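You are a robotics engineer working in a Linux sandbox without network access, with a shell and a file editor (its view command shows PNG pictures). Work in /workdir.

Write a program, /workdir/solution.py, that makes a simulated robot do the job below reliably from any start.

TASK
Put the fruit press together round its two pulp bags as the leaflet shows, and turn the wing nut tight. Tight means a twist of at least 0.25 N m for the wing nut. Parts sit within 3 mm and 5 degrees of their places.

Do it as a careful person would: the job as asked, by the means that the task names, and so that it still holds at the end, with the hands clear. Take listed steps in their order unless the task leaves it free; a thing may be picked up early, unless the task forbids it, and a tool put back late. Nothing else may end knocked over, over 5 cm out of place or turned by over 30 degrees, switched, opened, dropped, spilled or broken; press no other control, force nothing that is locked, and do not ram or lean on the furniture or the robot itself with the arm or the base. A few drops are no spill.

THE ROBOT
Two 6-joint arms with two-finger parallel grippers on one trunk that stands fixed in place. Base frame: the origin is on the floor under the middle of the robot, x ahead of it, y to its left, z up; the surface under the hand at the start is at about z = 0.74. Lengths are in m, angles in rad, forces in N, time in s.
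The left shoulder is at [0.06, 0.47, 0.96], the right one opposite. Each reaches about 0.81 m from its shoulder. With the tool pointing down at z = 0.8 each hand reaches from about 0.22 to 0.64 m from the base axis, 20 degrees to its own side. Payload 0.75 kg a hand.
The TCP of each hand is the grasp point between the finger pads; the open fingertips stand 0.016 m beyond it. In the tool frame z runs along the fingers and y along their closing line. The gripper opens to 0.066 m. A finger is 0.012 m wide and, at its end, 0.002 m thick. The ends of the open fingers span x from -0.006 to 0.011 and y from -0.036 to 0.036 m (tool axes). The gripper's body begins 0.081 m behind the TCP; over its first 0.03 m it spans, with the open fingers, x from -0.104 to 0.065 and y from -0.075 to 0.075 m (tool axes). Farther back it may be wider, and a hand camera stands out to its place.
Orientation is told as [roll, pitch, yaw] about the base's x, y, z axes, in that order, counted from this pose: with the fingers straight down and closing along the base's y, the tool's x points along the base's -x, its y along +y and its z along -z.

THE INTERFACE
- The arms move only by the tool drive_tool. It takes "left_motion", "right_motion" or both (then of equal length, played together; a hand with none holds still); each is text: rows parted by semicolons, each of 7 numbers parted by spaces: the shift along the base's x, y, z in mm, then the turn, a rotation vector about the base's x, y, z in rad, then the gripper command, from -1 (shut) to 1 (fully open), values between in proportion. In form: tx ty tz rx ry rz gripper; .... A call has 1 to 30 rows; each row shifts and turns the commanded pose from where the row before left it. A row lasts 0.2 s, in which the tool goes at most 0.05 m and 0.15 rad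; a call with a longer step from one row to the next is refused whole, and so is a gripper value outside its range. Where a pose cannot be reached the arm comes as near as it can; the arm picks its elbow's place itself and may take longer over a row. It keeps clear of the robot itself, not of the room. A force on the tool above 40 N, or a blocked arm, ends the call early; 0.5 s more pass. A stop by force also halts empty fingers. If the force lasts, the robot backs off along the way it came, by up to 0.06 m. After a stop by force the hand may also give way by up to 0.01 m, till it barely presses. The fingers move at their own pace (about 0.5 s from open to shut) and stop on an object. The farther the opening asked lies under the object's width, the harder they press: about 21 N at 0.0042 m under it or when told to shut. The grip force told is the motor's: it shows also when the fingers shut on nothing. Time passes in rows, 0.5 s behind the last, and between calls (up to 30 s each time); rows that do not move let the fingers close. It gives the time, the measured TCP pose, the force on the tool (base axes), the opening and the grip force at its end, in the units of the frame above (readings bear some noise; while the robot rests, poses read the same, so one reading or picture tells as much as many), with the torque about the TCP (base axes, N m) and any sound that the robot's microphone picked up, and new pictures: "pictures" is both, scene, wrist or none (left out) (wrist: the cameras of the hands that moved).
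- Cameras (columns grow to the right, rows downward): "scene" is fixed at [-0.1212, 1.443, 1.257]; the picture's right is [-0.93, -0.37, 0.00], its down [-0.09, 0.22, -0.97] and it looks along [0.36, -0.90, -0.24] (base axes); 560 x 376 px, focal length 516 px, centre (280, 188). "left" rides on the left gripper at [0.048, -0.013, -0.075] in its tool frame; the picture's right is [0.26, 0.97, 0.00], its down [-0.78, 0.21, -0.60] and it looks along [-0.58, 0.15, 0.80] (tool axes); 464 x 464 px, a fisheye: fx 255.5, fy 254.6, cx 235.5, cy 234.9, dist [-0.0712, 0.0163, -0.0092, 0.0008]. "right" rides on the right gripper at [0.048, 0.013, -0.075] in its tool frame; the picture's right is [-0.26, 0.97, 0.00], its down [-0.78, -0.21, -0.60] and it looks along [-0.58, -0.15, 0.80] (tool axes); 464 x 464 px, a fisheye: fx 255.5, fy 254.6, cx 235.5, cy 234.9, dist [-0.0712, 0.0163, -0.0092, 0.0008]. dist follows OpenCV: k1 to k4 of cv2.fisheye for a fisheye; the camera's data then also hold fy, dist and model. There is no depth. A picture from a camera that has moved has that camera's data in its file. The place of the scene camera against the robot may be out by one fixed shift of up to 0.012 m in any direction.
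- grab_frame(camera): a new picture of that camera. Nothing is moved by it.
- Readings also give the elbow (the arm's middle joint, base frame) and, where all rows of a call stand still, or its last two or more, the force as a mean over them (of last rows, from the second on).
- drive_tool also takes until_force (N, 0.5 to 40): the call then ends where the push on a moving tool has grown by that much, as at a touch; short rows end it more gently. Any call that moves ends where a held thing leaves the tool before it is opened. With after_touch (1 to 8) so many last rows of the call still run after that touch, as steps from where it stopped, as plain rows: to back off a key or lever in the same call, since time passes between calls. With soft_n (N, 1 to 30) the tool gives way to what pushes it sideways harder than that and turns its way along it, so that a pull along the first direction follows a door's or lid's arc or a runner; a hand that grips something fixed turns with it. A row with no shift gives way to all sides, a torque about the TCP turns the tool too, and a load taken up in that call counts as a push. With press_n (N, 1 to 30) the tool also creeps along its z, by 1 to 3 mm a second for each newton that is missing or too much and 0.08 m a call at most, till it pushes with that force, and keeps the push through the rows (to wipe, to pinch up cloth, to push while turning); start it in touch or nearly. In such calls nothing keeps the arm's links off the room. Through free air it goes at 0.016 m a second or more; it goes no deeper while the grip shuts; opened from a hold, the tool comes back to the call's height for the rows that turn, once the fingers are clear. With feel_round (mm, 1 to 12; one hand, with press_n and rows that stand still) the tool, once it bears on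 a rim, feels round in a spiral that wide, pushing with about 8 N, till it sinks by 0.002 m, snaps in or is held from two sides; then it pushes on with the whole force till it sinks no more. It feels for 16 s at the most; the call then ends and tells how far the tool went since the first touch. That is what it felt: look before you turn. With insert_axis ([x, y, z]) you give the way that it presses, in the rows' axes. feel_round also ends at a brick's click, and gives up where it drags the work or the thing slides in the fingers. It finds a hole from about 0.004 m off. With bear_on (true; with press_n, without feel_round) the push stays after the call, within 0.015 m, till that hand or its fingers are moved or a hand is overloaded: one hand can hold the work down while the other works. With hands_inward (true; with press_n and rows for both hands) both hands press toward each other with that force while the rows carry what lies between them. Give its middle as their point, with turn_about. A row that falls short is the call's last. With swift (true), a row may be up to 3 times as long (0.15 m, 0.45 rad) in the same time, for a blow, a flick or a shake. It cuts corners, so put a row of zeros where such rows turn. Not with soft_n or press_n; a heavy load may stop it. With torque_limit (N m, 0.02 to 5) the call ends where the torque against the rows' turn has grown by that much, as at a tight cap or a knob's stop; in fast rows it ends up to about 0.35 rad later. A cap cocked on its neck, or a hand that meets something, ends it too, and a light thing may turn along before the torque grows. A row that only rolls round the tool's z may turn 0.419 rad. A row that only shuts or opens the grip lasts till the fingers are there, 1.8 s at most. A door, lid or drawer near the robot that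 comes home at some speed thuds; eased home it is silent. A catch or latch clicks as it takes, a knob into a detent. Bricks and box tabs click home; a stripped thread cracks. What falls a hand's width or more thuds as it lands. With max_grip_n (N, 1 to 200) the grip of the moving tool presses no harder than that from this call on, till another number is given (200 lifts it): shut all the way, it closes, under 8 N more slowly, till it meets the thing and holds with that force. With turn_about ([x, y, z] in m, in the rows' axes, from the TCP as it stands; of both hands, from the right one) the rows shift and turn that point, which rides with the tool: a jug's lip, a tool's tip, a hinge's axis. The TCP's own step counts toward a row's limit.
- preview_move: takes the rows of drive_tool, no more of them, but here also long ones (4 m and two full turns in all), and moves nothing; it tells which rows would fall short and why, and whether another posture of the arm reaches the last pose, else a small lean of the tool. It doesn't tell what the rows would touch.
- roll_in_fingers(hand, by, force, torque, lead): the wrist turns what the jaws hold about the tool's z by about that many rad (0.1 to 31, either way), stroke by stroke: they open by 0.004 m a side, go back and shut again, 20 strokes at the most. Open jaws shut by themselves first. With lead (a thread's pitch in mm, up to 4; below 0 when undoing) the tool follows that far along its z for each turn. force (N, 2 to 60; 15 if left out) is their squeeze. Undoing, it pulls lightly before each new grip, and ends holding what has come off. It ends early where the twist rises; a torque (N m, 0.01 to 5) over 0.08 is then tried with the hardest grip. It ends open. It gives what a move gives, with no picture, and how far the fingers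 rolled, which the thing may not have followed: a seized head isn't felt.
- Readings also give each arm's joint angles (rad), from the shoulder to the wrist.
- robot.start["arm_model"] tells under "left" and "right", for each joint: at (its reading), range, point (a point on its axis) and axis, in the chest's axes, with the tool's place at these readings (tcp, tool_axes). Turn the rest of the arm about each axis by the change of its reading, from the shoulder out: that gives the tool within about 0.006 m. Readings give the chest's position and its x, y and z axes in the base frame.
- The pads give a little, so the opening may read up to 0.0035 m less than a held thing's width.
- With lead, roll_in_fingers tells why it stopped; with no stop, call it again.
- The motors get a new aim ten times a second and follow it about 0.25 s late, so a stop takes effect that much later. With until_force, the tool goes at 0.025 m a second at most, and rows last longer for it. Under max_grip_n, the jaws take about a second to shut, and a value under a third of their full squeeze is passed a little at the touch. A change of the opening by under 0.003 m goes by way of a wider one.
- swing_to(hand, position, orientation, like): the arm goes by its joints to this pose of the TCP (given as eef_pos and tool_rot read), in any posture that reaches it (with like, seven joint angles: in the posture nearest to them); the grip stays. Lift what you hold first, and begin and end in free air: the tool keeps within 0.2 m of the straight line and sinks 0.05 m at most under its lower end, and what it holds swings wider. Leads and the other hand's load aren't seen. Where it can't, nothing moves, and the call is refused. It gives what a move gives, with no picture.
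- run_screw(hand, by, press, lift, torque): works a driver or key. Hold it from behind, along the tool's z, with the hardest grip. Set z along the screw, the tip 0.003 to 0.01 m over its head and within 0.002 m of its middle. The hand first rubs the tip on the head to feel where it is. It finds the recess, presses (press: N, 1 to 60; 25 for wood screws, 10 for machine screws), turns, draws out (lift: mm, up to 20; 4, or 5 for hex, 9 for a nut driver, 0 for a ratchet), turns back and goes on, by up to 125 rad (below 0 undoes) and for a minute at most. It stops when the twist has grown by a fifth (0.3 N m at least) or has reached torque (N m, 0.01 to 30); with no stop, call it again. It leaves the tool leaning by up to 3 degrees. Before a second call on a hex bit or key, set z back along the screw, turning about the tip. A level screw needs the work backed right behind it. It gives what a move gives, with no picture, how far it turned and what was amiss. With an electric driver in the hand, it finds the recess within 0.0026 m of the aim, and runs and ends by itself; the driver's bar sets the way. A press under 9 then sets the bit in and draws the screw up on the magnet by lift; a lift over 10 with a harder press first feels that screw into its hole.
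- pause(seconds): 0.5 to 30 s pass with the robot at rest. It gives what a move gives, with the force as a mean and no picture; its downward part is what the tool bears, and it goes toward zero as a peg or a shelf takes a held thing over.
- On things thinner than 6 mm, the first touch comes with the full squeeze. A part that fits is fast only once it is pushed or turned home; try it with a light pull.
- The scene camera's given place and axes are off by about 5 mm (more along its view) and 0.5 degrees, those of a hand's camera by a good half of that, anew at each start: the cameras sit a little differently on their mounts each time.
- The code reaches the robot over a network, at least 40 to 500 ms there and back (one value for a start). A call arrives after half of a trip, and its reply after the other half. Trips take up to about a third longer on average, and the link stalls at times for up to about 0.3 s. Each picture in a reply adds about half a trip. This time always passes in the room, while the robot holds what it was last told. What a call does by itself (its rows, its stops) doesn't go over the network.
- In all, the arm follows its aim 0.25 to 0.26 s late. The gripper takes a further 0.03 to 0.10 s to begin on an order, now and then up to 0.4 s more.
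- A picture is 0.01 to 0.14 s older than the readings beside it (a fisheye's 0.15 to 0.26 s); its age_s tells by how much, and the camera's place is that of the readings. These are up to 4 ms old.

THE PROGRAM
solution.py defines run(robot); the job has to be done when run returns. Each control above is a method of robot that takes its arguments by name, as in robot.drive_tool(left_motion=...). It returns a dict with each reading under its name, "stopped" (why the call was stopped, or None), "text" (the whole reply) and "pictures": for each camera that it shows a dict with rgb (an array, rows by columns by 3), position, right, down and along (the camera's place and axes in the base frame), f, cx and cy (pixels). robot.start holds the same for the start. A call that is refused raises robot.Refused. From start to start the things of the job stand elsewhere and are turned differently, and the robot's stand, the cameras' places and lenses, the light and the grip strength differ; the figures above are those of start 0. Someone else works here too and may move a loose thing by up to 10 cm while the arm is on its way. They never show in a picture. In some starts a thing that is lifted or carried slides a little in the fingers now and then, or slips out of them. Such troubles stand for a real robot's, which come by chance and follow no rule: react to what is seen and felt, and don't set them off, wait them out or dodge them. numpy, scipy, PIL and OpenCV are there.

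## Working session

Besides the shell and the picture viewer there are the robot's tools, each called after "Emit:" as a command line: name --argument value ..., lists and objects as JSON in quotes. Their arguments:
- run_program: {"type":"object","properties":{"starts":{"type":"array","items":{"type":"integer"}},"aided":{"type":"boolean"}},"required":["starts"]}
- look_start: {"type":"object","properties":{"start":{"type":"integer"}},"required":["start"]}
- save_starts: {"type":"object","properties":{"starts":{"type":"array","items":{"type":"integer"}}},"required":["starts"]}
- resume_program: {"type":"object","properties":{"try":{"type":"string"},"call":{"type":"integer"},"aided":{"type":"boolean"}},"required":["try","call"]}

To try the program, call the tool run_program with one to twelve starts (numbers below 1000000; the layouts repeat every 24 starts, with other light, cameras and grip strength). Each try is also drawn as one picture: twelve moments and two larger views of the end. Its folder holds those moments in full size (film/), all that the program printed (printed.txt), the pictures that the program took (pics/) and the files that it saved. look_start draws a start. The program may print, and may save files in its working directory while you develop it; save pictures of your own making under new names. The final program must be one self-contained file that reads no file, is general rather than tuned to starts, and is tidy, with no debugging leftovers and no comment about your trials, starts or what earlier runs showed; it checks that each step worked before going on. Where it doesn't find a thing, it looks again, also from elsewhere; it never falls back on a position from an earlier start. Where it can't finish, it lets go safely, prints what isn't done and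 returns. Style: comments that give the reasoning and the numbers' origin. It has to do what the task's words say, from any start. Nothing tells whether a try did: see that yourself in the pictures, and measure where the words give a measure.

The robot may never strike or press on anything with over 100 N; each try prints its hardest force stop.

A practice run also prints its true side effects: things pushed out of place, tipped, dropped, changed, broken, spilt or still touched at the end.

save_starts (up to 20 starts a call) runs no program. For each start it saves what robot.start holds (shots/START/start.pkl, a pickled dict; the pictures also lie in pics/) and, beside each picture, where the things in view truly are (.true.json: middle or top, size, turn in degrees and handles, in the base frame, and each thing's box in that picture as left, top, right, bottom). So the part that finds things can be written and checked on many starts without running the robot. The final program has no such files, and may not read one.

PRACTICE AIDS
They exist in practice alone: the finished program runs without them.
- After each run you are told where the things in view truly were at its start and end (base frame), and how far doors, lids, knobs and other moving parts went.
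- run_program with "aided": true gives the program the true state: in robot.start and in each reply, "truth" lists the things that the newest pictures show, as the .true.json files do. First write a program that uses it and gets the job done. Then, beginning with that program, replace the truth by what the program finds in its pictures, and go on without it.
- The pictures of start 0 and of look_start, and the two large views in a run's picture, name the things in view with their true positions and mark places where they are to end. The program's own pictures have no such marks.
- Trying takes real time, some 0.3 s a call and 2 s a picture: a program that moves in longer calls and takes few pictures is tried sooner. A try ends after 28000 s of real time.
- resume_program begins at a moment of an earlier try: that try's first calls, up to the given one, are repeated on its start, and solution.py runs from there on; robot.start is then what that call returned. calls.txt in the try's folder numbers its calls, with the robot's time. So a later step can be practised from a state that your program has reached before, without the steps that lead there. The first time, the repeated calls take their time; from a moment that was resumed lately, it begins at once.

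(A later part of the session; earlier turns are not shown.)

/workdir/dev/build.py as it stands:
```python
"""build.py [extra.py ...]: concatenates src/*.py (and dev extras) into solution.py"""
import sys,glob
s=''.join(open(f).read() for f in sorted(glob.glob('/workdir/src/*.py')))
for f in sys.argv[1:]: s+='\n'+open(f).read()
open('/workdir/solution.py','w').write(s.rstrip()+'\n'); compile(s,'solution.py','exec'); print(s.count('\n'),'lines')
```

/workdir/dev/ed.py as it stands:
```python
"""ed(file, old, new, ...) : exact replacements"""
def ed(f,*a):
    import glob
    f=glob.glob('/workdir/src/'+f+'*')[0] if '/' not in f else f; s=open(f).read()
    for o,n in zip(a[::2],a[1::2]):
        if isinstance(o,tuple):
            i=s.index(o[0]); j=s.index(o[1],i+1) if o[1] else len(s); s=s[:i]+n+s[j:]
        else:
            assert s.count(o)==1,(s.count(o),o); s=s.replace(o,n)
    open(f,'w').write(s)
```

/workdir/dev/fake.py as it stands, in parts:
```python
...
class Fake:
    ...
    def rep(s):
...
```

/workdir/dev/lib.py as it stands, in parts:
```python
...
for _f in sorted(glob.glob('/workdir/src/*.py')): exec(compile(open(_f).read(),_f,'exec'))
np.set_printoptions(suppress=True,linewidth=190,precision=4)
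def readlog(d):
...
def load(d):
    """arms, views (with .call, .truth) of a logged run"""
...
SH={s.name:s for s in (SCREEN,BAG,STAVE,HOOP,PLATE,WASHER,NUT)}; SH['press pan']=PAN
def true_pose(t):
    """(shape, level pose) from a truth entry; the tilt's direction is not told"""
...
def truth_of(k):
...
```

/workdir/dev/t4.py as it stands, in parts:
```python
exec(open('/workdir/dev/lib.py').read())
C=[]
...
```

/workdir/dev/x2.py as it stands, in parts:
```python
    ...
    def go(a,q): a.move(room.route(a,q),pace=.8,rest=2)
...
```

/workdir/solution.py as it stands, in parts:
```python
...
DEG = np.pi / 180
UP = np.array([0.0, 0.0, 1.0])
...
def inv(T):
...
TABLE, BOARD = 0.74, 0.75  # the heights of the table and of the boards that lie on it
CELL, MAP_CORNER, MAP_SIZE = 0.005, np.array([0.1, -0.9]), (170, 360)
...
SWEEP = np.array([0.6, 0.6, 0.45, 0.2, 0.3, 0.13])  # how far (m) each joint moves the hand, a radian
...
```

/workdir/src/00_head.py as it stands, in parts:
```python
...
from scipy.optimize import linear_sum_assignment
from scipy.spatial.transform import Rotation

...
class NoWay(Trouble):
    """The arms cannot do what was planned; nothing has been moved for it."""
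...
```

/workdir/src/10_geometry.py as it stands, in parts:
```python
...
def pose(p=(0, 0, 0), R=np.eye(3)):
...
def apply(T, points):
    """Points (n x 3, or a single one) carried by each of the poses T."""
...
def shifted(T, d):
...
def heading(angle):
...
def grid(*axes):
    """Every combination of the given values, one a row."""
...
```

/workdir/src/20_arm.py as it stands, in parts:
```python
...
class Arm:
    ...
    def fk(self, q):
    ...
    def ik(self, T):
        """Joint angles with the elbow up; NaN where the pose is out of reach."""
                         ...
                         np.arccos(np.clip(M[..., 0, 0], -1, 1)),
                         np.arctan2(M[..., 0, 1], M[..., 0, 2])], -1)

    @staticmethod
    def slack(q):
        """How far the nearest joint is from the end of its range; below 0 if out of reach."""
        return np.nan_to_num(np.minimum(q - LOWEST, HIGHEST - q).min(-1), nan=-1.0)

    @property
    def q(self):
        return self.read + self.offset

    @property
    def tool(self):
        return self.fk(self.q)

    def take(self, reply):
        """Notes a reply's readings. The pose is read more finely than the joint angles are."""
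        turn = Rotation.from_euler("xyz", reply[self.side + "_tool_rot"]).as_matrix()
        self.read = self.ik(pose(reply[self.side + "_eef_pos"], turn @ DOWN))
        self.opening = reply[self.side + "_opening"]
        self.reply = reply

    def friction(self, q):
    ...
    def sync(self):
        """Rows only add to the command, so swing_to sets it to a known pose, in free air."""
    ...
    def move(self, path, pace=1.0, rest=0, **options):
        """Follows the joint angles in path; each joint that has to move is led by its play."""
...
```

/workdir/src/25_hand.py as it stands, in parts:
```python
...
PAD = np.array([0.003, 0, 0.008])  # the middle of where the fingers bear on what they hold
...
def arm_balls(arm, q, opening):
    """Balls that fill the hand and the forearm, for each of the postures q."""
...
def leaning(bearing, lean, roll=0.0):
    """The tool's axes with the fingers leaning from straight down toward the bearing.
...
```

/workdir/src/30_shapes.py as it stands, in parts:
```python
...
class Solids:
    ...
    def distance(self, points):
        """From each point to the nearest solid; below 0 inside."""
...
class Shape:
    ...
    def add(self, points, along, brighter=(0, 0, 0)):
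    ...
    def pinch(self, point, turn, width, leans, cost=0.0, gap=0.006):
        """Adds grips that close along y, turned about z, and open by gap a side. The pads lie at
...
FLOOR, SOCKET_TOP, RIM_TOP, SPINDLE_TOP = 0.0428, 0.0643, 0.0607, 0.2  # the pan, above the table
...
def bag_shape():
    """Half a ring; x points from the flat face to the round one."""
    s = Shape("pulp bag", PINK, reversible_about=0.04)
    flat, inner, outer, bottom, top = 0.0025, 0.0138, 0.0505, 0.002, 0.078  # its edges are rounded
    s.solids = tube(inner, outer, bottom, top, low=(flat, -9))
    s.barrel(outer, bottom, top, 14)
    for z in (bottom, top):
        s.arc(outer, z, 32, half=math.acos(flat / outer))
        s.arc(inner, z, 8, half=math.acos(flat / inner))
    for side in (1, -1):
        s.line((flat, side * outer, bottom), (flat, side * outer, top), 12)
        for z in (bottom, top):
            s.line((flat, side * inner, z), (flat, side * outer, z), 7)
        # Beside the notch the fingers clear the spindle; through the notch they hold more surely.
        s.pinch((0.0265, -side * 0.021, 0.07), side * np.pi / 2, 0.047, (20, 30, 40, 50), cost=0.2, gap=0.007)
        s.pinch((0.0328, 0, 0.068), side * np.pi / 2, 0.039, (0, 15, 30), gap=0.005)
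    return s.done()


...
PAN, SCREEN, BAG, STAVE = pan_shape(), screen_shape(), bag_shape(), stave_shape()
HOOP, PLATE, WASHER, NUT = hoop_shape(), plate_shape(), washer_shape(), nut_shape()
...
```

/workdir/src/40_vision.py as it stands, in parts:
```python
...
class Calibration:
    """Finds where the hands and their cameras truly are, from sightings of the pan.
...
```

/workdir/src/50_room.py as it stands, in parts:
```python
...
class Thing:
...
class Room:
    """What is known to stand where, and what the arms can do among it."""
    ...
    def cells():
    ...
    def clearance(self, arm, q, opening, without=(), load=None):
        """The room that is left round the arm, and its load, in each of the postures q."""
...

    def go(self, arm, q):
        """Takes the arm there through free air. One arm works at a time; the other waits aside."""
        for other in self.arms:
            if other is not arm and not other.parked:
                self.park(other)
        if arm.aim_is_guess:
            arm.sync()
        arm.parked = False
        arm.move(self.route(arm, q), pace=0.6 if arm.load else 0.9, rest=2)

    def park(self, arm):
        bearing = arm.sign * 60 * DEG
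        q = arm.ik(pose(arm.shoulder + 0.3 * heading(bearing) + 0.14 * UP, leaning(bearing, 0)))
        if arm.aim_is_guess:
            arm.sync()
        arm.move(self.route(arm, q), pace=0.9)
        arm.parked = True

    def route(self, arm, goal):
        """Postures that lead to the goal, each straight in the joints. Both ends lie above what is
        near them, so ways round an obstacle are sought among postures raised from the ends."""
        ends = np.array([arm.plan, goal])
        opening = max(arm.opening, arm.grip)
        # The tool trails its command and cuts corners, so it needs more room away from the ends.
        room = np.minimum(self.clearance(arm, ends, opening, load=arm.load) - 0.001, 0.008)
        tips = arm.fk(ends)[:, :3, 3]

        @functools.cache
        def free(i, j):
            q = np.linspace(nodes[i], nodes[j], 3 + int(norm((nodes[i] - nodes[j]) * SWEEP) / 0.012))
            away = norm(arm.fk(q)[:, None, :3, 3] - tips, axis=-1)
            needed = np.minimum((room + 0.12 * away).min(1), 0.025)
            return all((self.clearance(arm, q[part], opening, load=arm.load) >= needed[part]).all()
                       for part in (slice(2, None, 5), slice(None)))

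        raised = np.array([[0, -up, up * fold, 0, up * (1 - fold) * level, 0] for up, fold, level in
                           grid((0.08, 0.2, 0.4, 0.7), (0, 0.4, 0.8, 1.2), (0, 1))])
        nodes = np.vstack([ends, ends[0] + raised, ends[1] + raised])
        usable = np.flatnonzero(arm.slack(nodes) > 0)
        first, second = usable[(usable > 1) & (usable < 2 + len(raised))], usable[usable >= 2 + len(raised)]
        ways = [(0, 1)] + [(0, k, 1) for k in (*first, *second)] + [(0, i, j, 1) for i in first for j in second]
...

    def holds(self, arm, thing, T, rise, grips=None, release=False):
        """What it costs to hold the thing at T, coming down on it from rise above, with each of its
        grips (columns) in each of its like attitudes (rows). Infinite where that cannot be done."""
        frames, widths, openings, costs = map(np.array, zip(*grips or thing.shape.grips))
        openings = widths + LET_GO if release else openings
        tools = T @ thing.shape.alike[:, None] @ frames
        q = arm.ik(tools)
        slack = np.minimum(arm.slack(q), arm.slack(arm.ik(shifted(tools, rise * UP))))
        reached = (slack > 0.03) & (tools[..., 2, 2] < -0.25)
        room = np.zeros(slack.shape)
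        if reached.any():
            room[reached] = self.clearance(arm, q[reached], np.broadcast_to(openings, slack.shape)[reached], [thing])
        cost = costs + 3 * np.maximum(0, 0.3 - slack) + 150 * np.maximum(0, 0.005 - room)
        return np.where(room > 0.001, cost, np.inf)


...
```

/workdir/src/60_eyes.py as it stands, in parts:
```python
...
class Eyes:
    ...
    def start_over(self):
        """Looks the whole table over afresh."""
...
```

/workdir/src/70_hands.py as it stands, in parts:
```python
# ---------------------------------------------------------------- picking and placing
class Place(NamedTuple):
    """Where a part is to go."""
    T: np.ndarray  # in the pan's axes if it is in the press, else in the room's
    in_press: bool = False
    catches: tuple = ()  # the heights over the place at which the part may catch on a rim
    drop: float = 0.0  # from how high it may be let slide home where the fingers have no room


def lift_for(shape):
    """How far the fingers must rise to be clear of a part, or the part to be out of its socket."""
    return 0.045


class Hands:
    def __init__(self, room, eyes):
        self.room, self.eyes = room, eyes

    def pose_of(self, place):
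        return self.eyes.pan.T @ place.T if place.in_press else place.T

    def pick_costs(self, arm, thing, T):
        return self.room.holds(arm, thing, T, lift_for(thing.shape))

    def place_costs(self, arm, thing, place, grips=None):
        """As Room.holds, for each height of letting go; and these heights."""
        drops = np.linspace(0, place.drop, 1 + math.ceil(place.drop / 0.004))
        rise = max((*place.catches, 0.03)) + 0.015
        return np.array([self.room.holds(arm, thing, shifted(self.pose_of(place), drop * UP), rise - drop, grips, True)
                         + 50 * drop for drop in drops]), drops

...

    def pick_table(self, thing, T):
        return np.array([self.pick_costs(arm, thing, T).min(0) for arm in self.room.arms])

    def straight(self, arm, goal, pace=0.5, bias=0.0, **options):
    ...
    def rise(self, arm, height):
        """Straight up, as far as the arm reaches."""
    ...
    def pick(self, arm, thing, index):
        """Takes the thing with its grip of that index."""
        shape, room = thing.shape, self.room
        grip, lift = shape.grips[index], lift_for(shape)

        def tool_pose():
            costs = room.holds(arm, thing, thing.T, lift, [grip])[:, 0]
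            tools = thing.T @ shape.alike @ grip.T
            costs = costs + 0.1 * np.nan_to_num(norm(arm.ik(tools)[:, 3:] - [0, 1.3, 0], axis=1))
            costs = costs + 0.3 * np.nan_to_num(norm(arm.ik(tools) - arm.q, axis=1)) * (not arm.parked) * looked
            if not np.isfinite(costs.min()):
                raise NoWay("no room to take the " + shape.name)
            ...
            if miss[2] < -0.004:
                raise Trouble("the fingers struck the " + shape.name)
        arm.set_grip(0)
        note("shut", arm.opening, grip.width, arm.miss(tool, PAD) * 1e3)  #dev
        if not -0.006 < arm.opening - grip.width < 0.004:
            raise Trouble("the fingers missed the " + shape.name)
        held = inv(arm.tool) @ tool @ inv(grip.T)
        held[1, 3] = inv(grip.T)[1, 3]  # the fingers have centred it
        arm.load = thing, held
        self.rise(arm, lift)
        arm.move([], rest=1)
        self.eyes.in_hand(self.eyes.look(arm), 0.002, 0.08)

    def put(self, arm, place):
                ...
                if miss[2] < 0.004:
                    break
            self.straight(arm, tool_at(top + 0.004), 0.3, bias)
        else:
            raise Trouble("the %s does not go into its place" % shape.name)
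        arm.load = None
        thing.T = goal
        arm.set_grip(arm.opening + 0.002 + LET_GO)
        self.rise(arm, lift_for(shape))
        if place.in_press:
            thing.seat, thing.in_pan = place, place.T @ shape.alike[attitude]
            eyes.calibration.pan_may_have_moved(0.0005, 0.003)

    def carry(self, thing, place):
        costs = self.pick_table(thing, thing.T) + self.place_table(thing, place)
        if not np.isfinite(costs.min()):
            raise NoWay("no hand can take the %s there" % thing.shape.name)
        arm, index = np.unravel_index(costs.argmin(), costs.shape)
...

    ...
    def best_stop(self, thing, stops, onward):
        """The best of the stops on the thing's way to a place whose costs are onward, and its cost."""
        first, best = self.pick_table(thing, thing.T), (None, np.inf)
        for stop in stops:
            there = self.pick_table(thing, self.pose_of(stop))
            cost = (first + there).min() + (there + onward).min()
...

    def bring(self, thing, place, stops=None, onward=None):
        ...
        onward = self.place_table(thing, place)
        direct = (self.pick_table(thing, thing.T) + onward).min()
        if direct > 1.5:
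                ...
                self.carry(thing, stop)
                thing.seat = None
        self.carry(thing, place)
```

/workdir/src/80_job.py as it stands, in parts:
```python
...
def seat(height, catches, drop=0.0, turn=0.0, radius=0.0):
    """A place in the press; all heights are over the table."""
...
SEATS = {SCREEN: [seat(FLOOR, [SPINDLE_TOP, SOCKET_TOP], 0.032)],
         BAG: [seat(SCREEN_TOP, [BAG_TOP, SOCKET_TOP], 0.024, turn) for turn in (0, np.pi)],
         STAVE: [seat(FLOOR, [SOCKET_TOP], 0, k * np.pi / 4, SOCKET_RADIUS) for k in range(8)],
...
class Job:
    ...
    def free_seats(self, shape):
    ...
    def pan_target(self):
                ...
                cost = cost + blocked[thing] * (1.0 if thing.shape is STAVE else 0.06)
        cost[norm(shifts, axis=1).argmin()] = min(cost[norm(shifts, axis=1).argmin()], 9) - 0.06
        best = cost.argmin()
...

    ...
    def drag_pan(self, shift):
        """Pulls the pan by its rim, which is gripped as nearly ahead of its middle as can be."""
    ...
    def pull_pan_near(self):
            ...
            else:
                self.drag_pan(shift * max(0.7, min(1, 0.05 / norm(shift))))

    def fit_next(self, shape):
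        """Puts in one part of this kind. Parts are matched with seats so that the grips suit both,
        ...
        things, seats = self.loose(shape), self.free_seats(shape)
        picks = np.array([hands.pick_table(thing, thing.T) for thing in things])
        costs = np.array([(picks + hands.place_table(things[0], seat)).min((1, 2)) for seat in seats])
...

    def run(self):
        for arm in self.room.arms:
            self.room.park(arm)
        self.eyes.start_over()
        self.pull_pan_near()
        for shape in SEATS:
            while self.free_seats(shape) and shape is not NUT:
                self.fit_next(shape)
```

```bash
cd /workdir && cat > dev/rec.py <<'E'
import pickle, time, traceback, os, sys, glob
class Rec:
    me=None
    def __init__(s,robot):
        s.r=robot; s.start=robot.start; s.Refused=robot.Refused; s.f=open('log.pkl','wb'); s.n=0; s.t=0; pickle.dump(('start',{},robot.start),s.f); Rec.me=s; s.o=open('notes.txt','w')
    def __getattr__(s,name):
        def call(**kw):
            r=getattr(s.r,name)(**kw); s.n+=1; s.t=r.get('t',s.t); pickle.dump((name,kw,r),s.f); s.f.flush(); return r
        return call
def fmt(x):
    if isinstance(x,(float,np.floating)): return '%.3g'%x if abs(x)<1 else '%.1f'%x
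    if isinstance(x,np.ndarray): return '['+' '.join('%.1f'%v if np.abs(x).max()>1 else '%.3f'%v for v in x.ravel())+']'
    if isinstance(x,(list,tuple)): return '('+' '.join(map(fmt,x))+')'
    return str(x)
def note(*a):
    s=Rec.me
    if s: print(s.n,' '.join(map(fmt,a)),file=s.o,flush=True)
    else: print(*map(fmt,a))
def named():
    N={k:v for k,v in globals().items() if isinstance(v,Shape)}
    for sh,L in SEATS.items():
        for i,p in enumerate(L): N['seat %s %d'%(sh.name,i)]=p
    for c in(Arm,Room,Thing,Eyes,Hands,Job,Calibration,Solids,Place,View): N[c.__name__]=c
    N['robot']=Rec.me; return N
def checkpoint(job,what=''):
    ids={id(v):k for k,v in named().items() if v is not None}
    def flat(o):
        if id(o) in ids: return ('@',ids[id(o)])
        if type(o).__name__ in('Arm','Room','Thing','Eyes','Hands','Job','Calibration','Solids'):
            if id(o) not in seen: seen[id(o)]=None; seen[id(o)]=(type(o).__name__,{k:flat(v) for k,v in o.__dict__.items() if k not in('views',)})
            return ('#',id(o))
        if type(o) in(list,tuple): return (type(o).__name__,[flat(v) for v in o])
        if type(o) is dict: return ('dict',[(flat(k),flat(v)) for k,v in o.items() if k!='pictures'])
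        return ('=',o)
    seen={}; top=flat(job); pickle.dump((top,seen),open('state_%d.pkl'%Rec.me.n,'wb')); note('checkpoint',what,'t',Rec.me.t)
def restore(path):
    top,seen=pickle.load(open(path,'rb')); N=named(); objs={i:object.__new__(N[c]) for i,(c,d) in seen.items()}
    def un(x):
        k,v=x
        return N[v] if k=='@' else objs[v] if k=='#' else v if k=='=' else {un(a):un(b) for a,b in v} if k=='dict' else {'list':list,'tuple':tuple}[k](map(un,v))
    for i,(c,d) in seen.items(): objs[i].__dict__.update({k:un(v) for k,v in d.items()})
    return un(top)
def dev_job(robot):
    """a fresh job, or the saved one whose readings match a resumed start"""
    robot=Rec(robot)
    if robot.start.get('t',0)<1: return Job(robot)
    for f in sorted(glob.glob('/workdir/runs/*/state_*.pkl'),key=os.path.getmtime)[::-1]:
        seen=pickle.load(open(f,'rb'))[1]
        ts=[dict((k[1],v[1]) for k,v in d['reply'][1]).get('t') for c,d in seen.values() if c=='Arm']
        if abs(max(ts)-robot.start['t'])<.02 and f.split('/')[-2].split('_')[1]==os.getcwd().split('_')[-1]:
            robot.n=int(f.split('_')[-1][:-4]); print('resumed',f); return restore(f)
    raise RuntimeError('no state for t=%s in %s'%(robot.start['t'],os.getcwd()))
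E
cat > dev/x3.py <<'E'
def run(robot):
    job=dev_job(robot)
    try: job.run()
    except Exception as e:
        note(traceback.format_exc()); print('FAILED',Rec.me.n,repr(e))
E
python - <<'E'
exec(open('dev/ed.py').read())
ed('80',('    def run(self)',None),'''    def run(self):
        if self.eyes.pan is None:
            for arm in self.room.arms:
                self.room.park(arm)
            self.eyes.start_over()
        checkpoint(self, "found")  #dev
        if len(self.free_seats(SCREEN)):
            self.pull_pan_near()
        for shape in SEATS:
            while self.free_seats(shape) and shape is not NUT:
                checkpoint(self, shape.name)  #dev
                self.fit_next(shape)
        checkpoint(self, "nut")  #dev
''')
s=open('dev/lib.py').read()
s=s.replace("np.set_printoptions","exec(compile(open('/workdir/dev/rec.py').read(),'rec.py','exec'))\nnp.set_printoptions",1)
open('dev/lib.py','w').write(s)
E
cat > dev/dry.py <<'E'
"""plans the whole job from the true places, with perfect hands: dry.py layouts..."""
exec(open('/workdir/dev/lib.py').read()); exec(open('/workdir/dev/fake.py').read())
VERB='-v' in sys.argv
if not VERB:
    def note(*a): pass
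def checkpoint(*a): pass
def world(k):
    robot=Fake(k); job=Job(robot); room=job.room; TT=[t for t in truth_of(k)]; things=[]
    for t in TT:
        sh,T=true_pose(t)
        if t['tilt']>45: T[2,3]=.745
        things.append(Thing(sh,T,1))
    pan=[t for t in things if t.shape is PAN][0]; room.things=things; room.unknown_top=0; job.eyes.pan=pan; job.eyes.calibration=Calibration(room.arms,pan.T)
    S=np.array([t.middle for t in things if t.shape is STAVE]); o=np.r_[S[:,0].min()-.525,S[:,1].min()-.152] if len(S)==8 else pan.T[:2,3]-(.5,-.03)
    C=(room.cells()-o).reshape(*MAP_SIZE,2); x,y=C[...,0],C[...,1]
    room.table=(x>.25)&(y<.55); room.board=((x>.29)&(x<.62)&(y>.11)&(y<.40))|((x>.29)&(x<.61)&(y<-.18)&(y>-.46))
    room.height=np.where(ndimage.binary_dilation(room.board),BOARD,TABLE); room.lowest=np.where(ndimage.binary_erosion(room.board,iterations=2),BOARD,TABLE); room.height[(x>.63)&(y<.13)&(y>-.3)]=.96
    room.table&=True
    E=job.eyes
    class V: pass
    def look(arm):
        if arm.load: arm.load[0].T=arm.tool@arm.load[1]
        v=V(); v.arm=arm; return v
    E.look=look; E.in_hand=lambda *a:True; E.sight_pan=lambda v:pan.T; E.refind_pan=lambda *a:None
    for a in room.arms: a.friction=lambda q:(np.zeros(6),np.zeros(6))
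    return job,o,len(S)
class F: quality=1;score=1;colour=1;count=0
def fitted(room,shape,T,*a): f=F(); f.T=T; return f
def unexplained(room,v,*a): return v
_pick=Hands.pick
def pick(s,arm,thing,index):
    arm.robot.st[arm.side+'_opening']=thing.shape.grips[index].width; LOG.append('%s%s%d'%(thing.shape.name[-4:].strip(),arm.side[0].upper(),index)); _pick(s,arm,thing,index)
Hands.pick=pick
for k in [int(a) for a in sys.argv[1:] if a[0]!='-']:
    LOG=[]; t=time.time(); job,o,n=world(k); p0=job.eyes.pan.T[:2,3].copy()
    try: job.run(); e='ok'
    except Exception as x:
        e=repr(x)
        if VERB or not isinstance(x,Trouble): traceback.print_exc()
    p=job.eyes.pan.T[:3,3]; print(k,o.round(2),n,'pan',p[:2].round(2),[round(float(norm((p-a.shoulder)[:2])),2) for a in job.room.arms],e,'%.0fs sim%.0f'%(time.time()-t,job.room.arms[0].robot.t),' '.join(LOG),flush=True)
E
python dev/dry.py -v 2 2>&1 | grep -v "^miss\|^down\|^seat\|^shut" | head -80
```

```text
Traceback (most recent call last):
  File "/workdir/dev/dry.py", line 36, in <module>
    try: job.run(); e='ok'
         ~~~~~~~^^
  File "/workdir/src/80_job.py", line 152, in run
    self.fit_next(shape)
    ~~~~~~~~~~~~~^^^^^^^
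  File "/workdir/src/80_job.py", line 139, in fit_next
    hands.bring(things[partners[first]], seats[first], stops)
    ~~~~~~~~~~~^^^^^^^^^^^^^^^^^^^^^^^^^^^^^^^^^^^^^^^^^^^^^^
  File "/workdir/src/70_hands.py", line 206, in bring
    self.carry(thing, place)
    ~~~~~~~~~~^^^^^^^^^^^^^^
  File "/workdir/src/70_hands.py", line 170, in carry
    self.pick(self.room.arms[arm], thing, index)
    ~~~~~~~~~^^^^^^^^^^^^^^^^^^^^^^^^^^^^^^^^^^^
  File "/workdir/dev/dry.py", line 32, in pick
    arm.robot.st[arm.side+'_opening']=thing.shape.grips[index].width; LOG.append('%s%s%d'%(thing.shape.name[-4:].strip(),arm.side[0].upper(),index)); _pick(s,arm,thing,index)
                                                                                                                                                      ~~~~~^^^^^^^^^^^^^^^^^^^
  File "/workdir/src/70_hands.py", line 81, in pick
    room.go(arm, arm.ik(shifted(tool_pose(), lift * UP)))
    ~~~~~~~^^^^^^^^^^^^^^^^^^^^^^^^^^^^^^^^^^^^^^^^^^^^^^
  File "/workdir/src/50_room.py", line 65, in go
    self.park(other)
    ~~~~~~~~~^^^^^^^
  File "/workdir/src/50_room.py", line 76, in park
    arm.move(self.route(arm, q), pace=0.9)
             ~~~~~~~~~~^^^^^^^^
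  File "/workdir/src/50_room.py", line 107, in route
    raise NoWay("no free way for the %s arm" % arm.side)
NoWay: no free way for the right arm
target [-0.170 0.010 0.000] 0.112 0.499 0.553 0.055
pick pulp bag left 12 1 1 0 [0.000 0.000 0.000] 0
put pulp bag left False 0 0
target [-0.170 0.010 0.000] 0.0524 0.499 0.553 0.055
drag left 0.262
rim 0.039 [0.000 -0.000 0.000 -0.001 -0.001 0.007]
pulled 0.039 [0.000 -0.000 0.000 -0.001 -0.001 0.007] (-0.7 0.8 0.1)
target [-0.055 0.000 0.000] 0.0165 0.5 0.548 0.055
drag left 0.916
rim 0.039 [0.000 -0.000 -0.000 -0.000 -0.001 0.006]
pulled 0.039 [0.000 -0.000 -0.000 -0.000 -0.001 0.006] (-0.7 0.8 0.1)
target [0.000 0.000 0.000] -0.0554 0.502 0.55 0.055
next drain screen [1.2] [1.2] 0
pick drain screen right 15 1 1 0 [0.000 0.000 0.000] 0
put drain screen right True 0.4 0.008
next pulp bag [0.463 0.566] [1.7 1.8] 1
2 [-0.05  0.05] 8 pan [0.3  0.03] [0.5, 0.55] NoWay('no free way for the right arm') 3s sim88 bagL12 reenR15 bagL17
```

```bash
cd /workdir && python - <<'E'
exec(open('dev/ed.py').read())
ed('70',('''

def lift_for''','class Hands'),'''
    @property
    def lift(self):
        """How far above the place the part, or the fingers that have let it go, are free."""
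        return max((*self.catches, 0.03)) + 0.015


''',
('    def pick_costs','    def place_costs'),'',
"        rise = max((*place.catches, 0.03)) + 0.015\n","",
"shifted(self.pose_of(place), drop * UP), rise - drop, grips, True)\n                         + 50 * drop","shifted(self.pose_of(place), drop * UP), place.lift - drop,\n                                         grips, release=True) + 50 * drop",
'''    def pick_table(self, thing, T):
        return np.array([self.pick_costs(arm, thing, T).min(0) for arm in self.room.arms])
''','''    def pick_table(self, thing, place=None):
        """The same for taking it from where it is, or from the place."""
        T, lift = (self.pose_of(place), place.lift) if place else (thing.T, LIFT)
        return np.array([self.room.holds(arm, thing, T, lift).min(0) for arm in self.room.arms])
''',
"shape.grips[index], lift_for(shape)","shape.grips[index], thing.seat.lift if thing.seat else LIFT",
"self.rise(arm, lift_for(shape))","self.rise(arm, max(LIFT, place.lift - drop))",
"costs = self.pick_table(thing, thing.T) + self","costs = self.pick_table(thing) + self",
"first, best = self.pick_table(thing, thing.T)","first, best = self.pick_table(thing)",
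"there = self.pick_table(thing, self.pose_of(stop))","there = self.pick_table(thing, stop)",
"direct = (self.pick_table(thing, thing.T)","direct = (self.pick_table(thing)",
"                thing.seat = None\n","",
"        arm.load = thing, held\n","        arm.load, thing.seat = (thing, held), None\n",
"class Place(NamedTuple):","LIFT = 0.045  # takes the fingers clear of a part, or a part out of the rack\n\n\nclass Place(NamedTuple):",
"return max((*self.catches, 0.03)) + 0.015","return max((LIFT, *(catch + 0.015 for catch in self.catches)))")
ed('80',"hands.pick_table(thing, thing.T)","hands.pick_table(thing)",
"min(cost[norm(shifts, axis=1).argmin()], 9) - 0.06","cost[norm(shifts, axis=1).argmin()] - 0.1",
"self.drag_pan(shift * max(0.7, min(1, 0.05 / norm(shift))))","self.drag_pan(shift)")
E
(python dev/dry.py 0 1 2 3 4 5 6 7 8 9 10 11 > v/o1.txt 2>&1 &  python dev/dry.py 12 13 14 15 16 17 18 19 20 21 22 23 > v/o2.txt 2>&1; wait); cat v/o1.txt v/o2.txt | sed 's/tave/s/g'
```

```text
0 [0. 0.] 8 pan [ 0.33 -0.04] [0.58, 0.51] NoWay('no free way for the left arm') 4s sim117 bagR12 reenR9 bagL32 bagL17
1 [0. 0.] 8 pan [ 0.33 -0.04] [0.58, 0.51] NoWay('no free way for the left arm') 3s sim112 bagL12 reenR15 bagL17
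2 [-0.05  0.05] 8 pan [0.3  0.03] [0.5, 0.55] NoWay('no free way for the left arm') 4s sim131 bagL12 reenR15 bagL17 bagL0
3 [0.05 0.1 ] 8 pan [0.37 0.08] [0.5, 0.63] NoWay('no hand can take the pulp bag there') 4s sim84 sherL1 reenR15
4 [ 0.05 -0.05] 8 pan [ 0.41 -0.11] [0.68, 0.51] NoWay('no free way for the left arm') 2s sim69 reenR9 bagL23
5 [0. 0.] 8 pan [ 0.33 -0.04] [0.58, 0.51] NoWay('no free way for the left arm') 5s sim116 sherR1 reenR9 bagL15 bagL17
6 [ 0.  -0.1] 8 pan [ 0.33 -0.1 ] [0.63, 0.45] NoWay('no free way for the left arm') 3s sim95 reenR9 bagL21 bagL0
7 [0. 0.] 8 pan [ 0.33 -0.04] [0.58, 0.51] NoWay('no hand can take the pulp bag there') 5s sim83 sherR1 reenR15
8 [0.   0.05] 8 pan [0.33 0.05] [0.5, 0.59] NoWay('no free way for the left arm') 3s sim108 bagL12 reenR15 bagL17
9 [0.05 0.05] 8 pan [0.37 0.05] [0.52, 0.61] NoWay('no free way for the left arm') 6s sim144 sherL1 reenR15 bagL17 bagL0
10 [-0.05 -0.05] 8 pan [ 0.45 -0.09] [0.68, 0.54] NoWay('no free way for the right arm') 3s sim31 sherL1
11 [0. 0.] 8 pan [ 0.34 -0.04] [0.58, 0.51] NoWay('no free way for the left arm') 3s sim69 reenR15 bagL0
12 [0.05 0.05] 8 pan [0.37 0.06] [0.51, 0.61] NoWay('no hand can take the pulp bag there') 4s sim91 sherL4 reenR15
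13 [-0.02 -0.1 ] 8 pan [ 0.35 -0.09] [0.63, 0.47] NoWay('no free way for the left arm') 2s sim63 reenR9 bagL23
14 [0.04 0.05] 8 pan [0.37 0.06] [0.52, 0.61] NoWay('no free way for the left arm') 4s sim106 sherL1 reenR15 bagL0
15 [0.05 0.05] 8 pan [0.41 0.05] [0.55, 0.63] NoWay('no hand can take the pulp bag there') 2s sim54 reenR15
16 [0. 0.] 8 pan [ 0.32 -0.04] [0.57, 0.51] NoWay('no free way for the left arm') 5s sim126 bagR12 sherR1 reenR9 bagL17
17 [0. 0.] 8 pan [ 0.33 -0.05] [0.59, 0.5] NoWay('no free way for the left arm') 2s sim74 reenR15 bagL0
18 [0. 0.] 8 pan [ 0.34 -0.04] [0.58, 0.51] NoWay('no free way for the left arm') 3s sim74 reenR15 bagL0
19 [0.05 0.05] 8 pan [0.37 0.06] [0.51, 0.61] NoWay('no free way for the left arm') 5s sim126 bagR12 sherL1 reenR15 bagL17
20 [-0.01  0.  ] 8 pan [ 0.32 -0.03] [0.57, 0.51] NoWay('no free way for the left arm') 3s sim64 reenR9 bagL17
21 [-0.07 -0.1 ] 8 pan [ 0.3 -0.1] [0.62, 0.44] NoWay('no free way for the left arm') 5s sim93 reenR6 bagL12 bagL17
22 [0.04 0.05] 8 pan [0.37 0.05] [0.52, 0.61] NoWay('no hand can take the pulp bag there') 6s sim81 sherL1 reenR15
23 [0.  0.1] 8 pan [0.33 0.05] [0.5, 0.58] NoWay('no free way for the left arm') 7s sim132 reenR0 nutL9 reenR15 bagL17
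```

```bash
cd /workdir && python - <<'E'
exec(open('dev/ed.py').read())
ed('50',('    def go(self','    def holds'),'''    def go(self, arm, q):
        """Takes the arm there through free air. One arm works at a time; the other waits aside."""
        for other in self.arms:
            if other is not arm and not other.parked:
                self.park(other)
        self.travel(arm, q)

    def park(self, arm):
        bearing = arm.sign * 60 * DEG
        self.travel(arm, arm.ik(pose(arm.shoulder + 0.3 * heading(bearing) + 0.14 * UP, leaning(bearing, 0))))
        arm.parked = True

    def travel(self, arm, goal):
        """The tool trails its command, so it stops at each corner, and takes short legs slowly."""
        if arm.aim_is_guess:
            arm.sync()
        way, arm.parked = self.route(arm, goal), False
        for number, q in enumerate(way, 1):
            pace = np.clip(3 * norm((q - arm.plan) * SWEEP), 0.3, 0.6 if arm.load else 0.9)
            arm.move([q], pace, rest=2 * (number == len(way)))

    def route(self, arm, goal):
        """Postures that lead to the goal, each straight in the joints. Ways round obstacles are sought
        among postures raised or shifted from the two ends, and a leg is checked only when wanted."""
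        ends, opening = np.array([arm.plan, goal]), max(arm.opening, arm.grip)
        tools = arm.fk(ends)
        room = np.minimum(self.clearance(arm, ends, opening, load=arm.load) - 0.001, 0.008)

        def roomy(q):  # more room is needed the farther a posture is from the ends
            away = norm(arm.fk(q)[:, None, :3, 3] - tools[:, :3, 3], axis=-1)
            return self.clearance(arm, q, opening, load=arm.load) >= np.minimum((room + 0.12 * away).min(1), 0.025)

        def free(a, b):
            q = np.linspace(a, b, 4 + int(norm((a - b) * SWEEP) / 0.01))
            return roomy(q[2::5]).all() and roomy(q).all()

        if free(*ends):
            return ends[1:]
        raised = np.array([[0, -up, up * fold, 0, up * (1 - fold) * level, 0] for up, fold, level in
                           grid((0.1, 0.25, 0.45, 0.7), (0, 0.5, 1), (0, 1))])
        aside = np.vstack([far * heading(np.arange(8) * np.pi / 4) + up * UP for far, up in ((0.05, 0.01), (0.06, 0.06))]
                          + [np.outer((0.03, 0.06, 0.1, 0.15), UP)])
        nodes = np.vstack([*(ends[:, None] + raised), *arm.ik(shifted(tools[:, None], aside))])
        nodes = nodes[arm.slack(nodes) > 0]
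        nodes = np.vstack([ends, nodes[roomy(nodes)]]) if len(nodes) else ends
        length, checked = norm((nodes[:, None] - nodes) * SWEEP, axis=-1) + 0.05, set()
        length[0, 1] = length[1, 0] = 0  # which means no leg
        for _ in range(400):
            before = dijkstra(length, indices=1, return_predecessors=True)[1]
            if before[0] < 0:
                break
            way = [0]
            while way[-1] != 1:
                way.append(before[way[-1]])
            for i, j in {*zip(way, way[1:])} - checked:
                if not free(nodes[i], nodes[j]):
                    length[i, j] = length[j, i] = 0
                    break
                checked.add((i, j))
            else:
                return nodes[way[1:]]
        raise NoWay("no free way for the %s arm" % arm.side)

''')
ed('00',"from scipy.spatial","from scipy.sparse.csgraph import dijkstra\nfrom scipy.spatial")
ed('80',"[BAG_TOP, SOCKET_TOP], 0.024","[SOCKET_TOP + 0.003], 0.024")
ed('30',"        s.pinch((0.0328, 0, 0.068), side * np.pi / 2, 0.039, (0, 15, 30), gap=0.005)\n",
'''        for angle in np.radians([-60, -30, 0, 30, 60]):
            s.pinch(0.0325 * heading(angle) + 0.069 * UP, angle + side * np.pi / 2, 0.039, (0, 20, 35, 50),
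                    cost=abs(angle) / 5, gap=0.005)
''')
E
python - <<'E'
exec(open('/workdir/dev/lib.py').read())
for s in SH.values(): print(s.name,len(s.grips))
for i,g in enumerate(BAG.grips): print(i,apply(g.T,PAD).round(3),round(math.degrees(math.acos(-g.T[2,2]))),round(g.cost,2),end=' | ') if i<12 else 0
E
(python dev/dry.py 0 1 2 3 4 5 6 7 8 9 10 11 > v/o1.txt 2>&1 &  python dev/dry.py 12 13 14 15 16 17 18 19 20 21 22 23 > v/o2.txt 2>&1; wait); cat v/o1.txt v/o2.txt | sed 's/tave/s/g'
```

```text
drain screen 24
pulp bag 96
stave 36
basket hoop 30
pressing plate 15
thrust washer 15
wing nut 12
pan 0
0 [ 0.026 -0.021  0.07 ] 20 0.23 | 1 [ 0.026 -0.022  0.073] 20 0.53 | 2 [ 0.026 -0.023  0.076] 20 0.83 | 3 [ 0.026 -0.021  0.07 ] 30 0.31 | 4 [ 0.026 -0.023  0.073] 30 0.61 | 5 [ 0.026 -0.024  0.075] 30 0.91 | 6 [ 0.026 -0.021  0.07 ] 40 0.44 | 7 [ 0.026 -0.023  0.072] 40 0.74 | 8 [ 0.026 -0.025  0.075] 40 1.04 | 9 [ 0.026 -0.021  0.07 ] 50 0.62 | 10 [ 0.026 -0.023  0.072] 50 0.92 | 11 [ 0.026 -0.026  0.074] 50 1.22 | 0 [0. 0.] 8 pan [ 0.33 -0.04] [0.58, 0.51] NoWay('no free way for the left arm') 9s sim265 bagR36 reenR9 bagL75 bagL48 bagR48 sL6 sR3 sL12
1 [0. 0.] 8 pan [ 0.33 -0.04] [0.58, 0.51] NoWay('no free way for the left arm') 8s sim241 bagL36 reenR15 bagL48 bagL0 sL6 sR3 sL12
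2 [-0.05  0.05] 8 pan [0.3  0.03] [0.5, 0.55] ok 11s sim447 bagL36 reenR15 bagL48 bagL0 sL3 sL3 sL3 sL3 sL3 sL3 sL3 sL3 hoopR3 lateR3 sherL0
3 [0.05 0.1 ] 8 pan [0.37 0.08] [0.5, 0.63] NoWay('no hand can take the pulp bag there') 5s sim90 sherL1 reenR15
4 [ 0.05 -0.05] 8 pan [ 0.41 -0.11] [0.68, 0.51] ok 10s sim549 reenR9 bagL54 bagL3 sL27 sR3 sL9 sR3 sL12 sL12 sL24 sL9 sR6 sL10 sL6 hoopR3 lateR3 sherL11
5 [0. 0.] 8 pan [ 0.33 -0.04] [0.58, 0.51] ok 14s sim577 sherR1 reenR9 bagL39 bagL48 bagL36 bagL0 sL6 sR3 sL3 sR3 sL6 sL6 sL3 sL3 sL3 sL3 hoopR3 lateR3 sherR0
6 [ 0.  -0.1] 8 pan [ 0.33 -0.1 ] [0.63, 0.45] NoWay('no free way for the right arm') 7s sim179 reenR9 bagL52 bagL0 sL12 sR3 sR12
7 [0. 0.] 8 pan [ 0.33 -0.04] [0.58, 0.51] NoWay('no free way for the left arm') 7s sim109 sherR1 reenR15 bagL43
8 [0.   0.05] 8 pan [0.33 0.05] [0.5, 0.59] ok 10s sim457 bagL36 reenR15 bagL48 bagL0 sL6 sL3 sL3 sL3 sL3 sL3 sL3 sL3 hoopR3 lateR6 sherL0
9 [0.05 0.05] 8 pan [0.37 0.05] [0.52, 0.61] ok 12s sim452 sherL1 reenR15 bagL48 bagL0 sL12 sL9 sL6 sL3 sL3 sL3 sL3 sL3 hoopR18 lateR6 sherL0
10 [-0.05 -0.05] 8 pan [ 0.28 -0.05] [0.56, 0.48] NoWay('no free way for the right arm') 10s sim179 sherL1 reenR9 bagL48 bagL0 sR12
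11 [0. 0.] 8 pan [ 0.34 -0.04] [0.58, 0.51] NoWay('no free way for the right arm') 3s sim19 reenR15
12 [0.05 0.05] 8 pan [0.37 0.06] [0.51, 0.61] ok 13s sim497 sherL4 reenR15 bagL15 bagR6 bagL0 sL24 sL9 sL6 sL3 sL3 sL3 sL3 sL3 hoopR18 lateR6 sherL0
13 [-0.02 -0.1 ] 8 pan [ 0.35 -0.09] [0.63, 0.47] NoWay('no free way for the right arm') 7s sim172 reenR9 bagL48 bagL0 sL3 sR3 sR12
14 [0.04 0.05] 8 pan [0.37 0.06] [0.52, 0.61] ok 11s sim435 sherL1 reenR15 bagL0 bagL48 sL9 sL6 sL6 sL3 sL3 sL3 sL3 sL3 hoopR18 lateR6 sherL0
15 [0.05 0.05] 8 pan [0.41 0.05] [0.55, 0.63] NoWay('no free way for the left arm') 4s sim114 reenR15 bagL12 bagL48
16 [0. 0.] 8 pan [ 0.32 -0.04] [0.57, 0.51] NoWay('no free way for the left arm') 10s sim251 bagR36 sherR1 reenR9 bagL48 bagR48 sL6 sR3 sL12
17 [0. 0.] 8 pan [ 0.33 -0.05] [0.59, 0.5] ok 10s sim507 reenR15 bagL0 bagL48 sL3 sR3 sL3 sR3 sL6 sL6 sL3 sL3 sL3 sL3 hoopR3 lateR3 sherL3
18 [0. 0.] 8 pan [ 0.34 -0.04] [0.58, 0.51] NoWay('no free way for the left arm') 4s sim110 reenR15 bagL0 bagL48
19 [0.05 0.05] 8 pan [0.37 0.06] [0.51, 0.61] ok 14s sim491 bagR36 sherL1 reenR15 bagL48 bagR48 sL24 sL9 sL6 sL3 sL3 sL3 sL3 sL3 hoopR18 lateR6 sherL0
20 [-0.01  0.  ] 8 pan [ 0.32 -0.03] [0.57, 0.51] ok 10s sim493 reenR9 bagL48 bagL0 sL3 sR3 sL6 sR3 sL3 sL3 sL3 sL3 sL3 sL3 hoopR3 lateR3 sherL3
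21 [-0.07 -0.1 ] 8 pan [ 0.3 -0.1] [0.62, 0.44] NoWay('no free way for the right arm') 9s sim166 reenR6 bagL36 bagL48 bagL0 sR12
22 [0.04 0.05] 8 pan [0.37 0.05] [0.52, 0.61] ok 14s sim464 sherL1 reenR15 bagL89 bagL48 bagL0 sL9 sL9 sL3 sL6 sL3 sL3 sL3 sL3 hoopR18 lateR6 sherL0
23 [0.  0.1] 8 pan [0.33 0.05] [0.5, 0.58] ok 12s sim479 reenR0 nutL9 reenR15 bagL48 bagL0 sL3 sL3 sL3 sL3 sL3 sL3 sL3 sL3 hoopR3 lateR6 sherL0
```

```bash
cd /workdir && cat >> dev/lib.py <<'E'
def culprit(room,arm,q):
    b,r=arm_balls(arm,q,max(arm.opening,arm.grip)); n=len(b); w=()
    if arm.load: b=np.vstack([b,apply(arm.fk(q)@arm.load[1],arm.load[0].shape.skin)]); r=np.r_[r,np.zeros(len(b)-n)]; w=[arm.load[0]]
    d=room.distance(b,w)-r; i=d.argmin(); o=min((t for t in room.things if t not in w),key=lambda t:t.shape.bulk.distance(apply(inv(t.T),b[i:i+1]))[0])
    return '%.1fmm %s%d at %s near %s'%(d[i]*1e3,'load' if i>=n else 'ball',i,b[i].round(3),o.shape.name)
E
python - <<'E'
exec(open('/workdir/dev/ed.py').read())
ed('/workdir/dev/dry.py',"Hands.pick=pick\n","""Hands.pick=pick
_route=Room.route
def route(s,arm,goal):
    try: return _route(s,arm,goal)
    except NoWay: print('   stuck',[f.name for f in traceback.extract_stack()[-4:-2]],bool(arm.load),'|',culprit(s,arm,arm.plan),'|',culprit(s,arm,goal),'slack %.2f %.2f'%(arm.slack(arm.plan),arm.slack(goal))); raise
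Room.route=route
""")
E
(python dev/dry.py 0 6 7 10  > v/o1.txt 2>&1 &  python dev/dry.py 11 13 15 18 21 > v/o2.txt 2>&1; wait); cat v/o1.txt v/o2.txt | grep stuck
```

```text
   stuck ['put', 'go'] True | 32.4mm load96 at [0.531 0.35  0.795] near stave | 8.5mm load80 at [ 0.33  -0.099  0.819] near pulp bag slack 0.60 0.20
   stuck ['put', 'go'] True | 32.4mm load96 at [0.522 0.072 0.795] near stave | 8.5mm load80 at [ 0.328 -0.163  0.819] near pulp bag slack 0.12 0.62
   stuck ['put', 'go'] True | 32.4mm load96 at [0.472 0.122 0.795] near stave | 8.5mm load80 at [ 0.282 -0.105  0.819] near pulp bag slack 0.15 0.50
   stuck ['pick', 'go'] False | 16.2mm ball55 at [ 0.296 -0.048  0.946] near pan | 31.5mm ball65 at [ 0.356 -0.183  0.838] near pan slack 0.60 0.37
   stuck ['put', 'go'] True | 32.4mm load124 at [0.51  0.074 0.798] near stave | 8.5mm load80 at [ 0.345 -0.153  0.819] near pulp bag slack 0.21 0.69
   stuck ['put', 'go'] True | 41.0mm load125 at [0.438 0.288 0.797] near wing nut | 5.8mm ball25 at [0.41  0.073 0.921] near pan slack 0.58 0.55
   stuck ['put', 'go'] True | 49.0mm load78 at [0.429 0.227 0.797] near stave | 5.0mm load122 at [ 0.34  -0.028  0.824] near pulp bag slack 0.53 0.47
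   stuck ['put', 'go'] True | 31.5mm load86 at [0.457 0.106 0.853] near stave | 8.5mm load80 at [ 0.297 -0.159  0.819] near pulp bag slack 0.13 0.56
```

```bash
cd /workdir && python - <<'E'
exec(open('dev/ed.py').read())
ed('50',('        def roomy(q)','        def free'),'''        def roomy(q):  # more room is needed far from the ends, though not right above them
            off = arm.fk(q)[:, None, :3, 3] - tools[:, :3, 3]
            away = norm(off[..., :2], axis=-1) + np.maximum(0, off[..., 2] - 0.13) + np.maximum(0, -off[..., 2])
            return self.clearance(arm, q, opening, load=arm.load) >= np.minimum((room + 0.12 * away).min(1), 0.025)

''',"np.outer((0.03, 0.06, 0.1, 0.15), UP)","np.outer((0.03, 0.06, 0.09, 0.115, 0.16), UP)",
"for i, j in {*zip(way, way[1:])} - checked:","for i, j in sorted({*zip(way, way[1:])} - checked, key=min):",
'''                    length[i, j] = length[j, i] = 0
''','''                    length[i, j] = length[j, i] = 0
                    detour[[i, j]] += 0.01 * (np.array([i, j]) > 1)  # a posture that often fails is tried later
''',"dijkstra(length, indices","dijkstra(length + (length > 0) * detour, indices",
"        length[0, 1] = length[1, 0] = 0  # which means no leg\n","        length[0, 1] = length[1, 0] = 0  # which means no leg\n        detour = np.zeros(len(nodes))\n",
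"range(400)","range(600)")
E
(python dev/dry.py 0 1 2 3 4 5 6 7 8 9 10 11 > v/o1.txt 2>&1 &  python dev/dry.py 12 13 14 15 16 17 18 19 20 21 22 23 > v/o2.txt 2>&1; wait); cat v/o1.txt v/o2.txt | sed 's/tave/s/g' | grep -v " ok "
```

```text
3 [0.05 0.1 ] 8 pan [0.37 0.08] [0.5, 0.63] NoWay('no hand can take the pulp bag there') 5s sim84 sherL1 reenR15
23 [0.  0.1] 8 pan [0.52 0.06] [0.62, 0.71] NoWay('no place to put the wing nut aside') 4s sim23 reenR0
```

```bash
cd /workdir && python dev/build.py dev/rec.py dev/x3.py
```

```text
1861 lines
```

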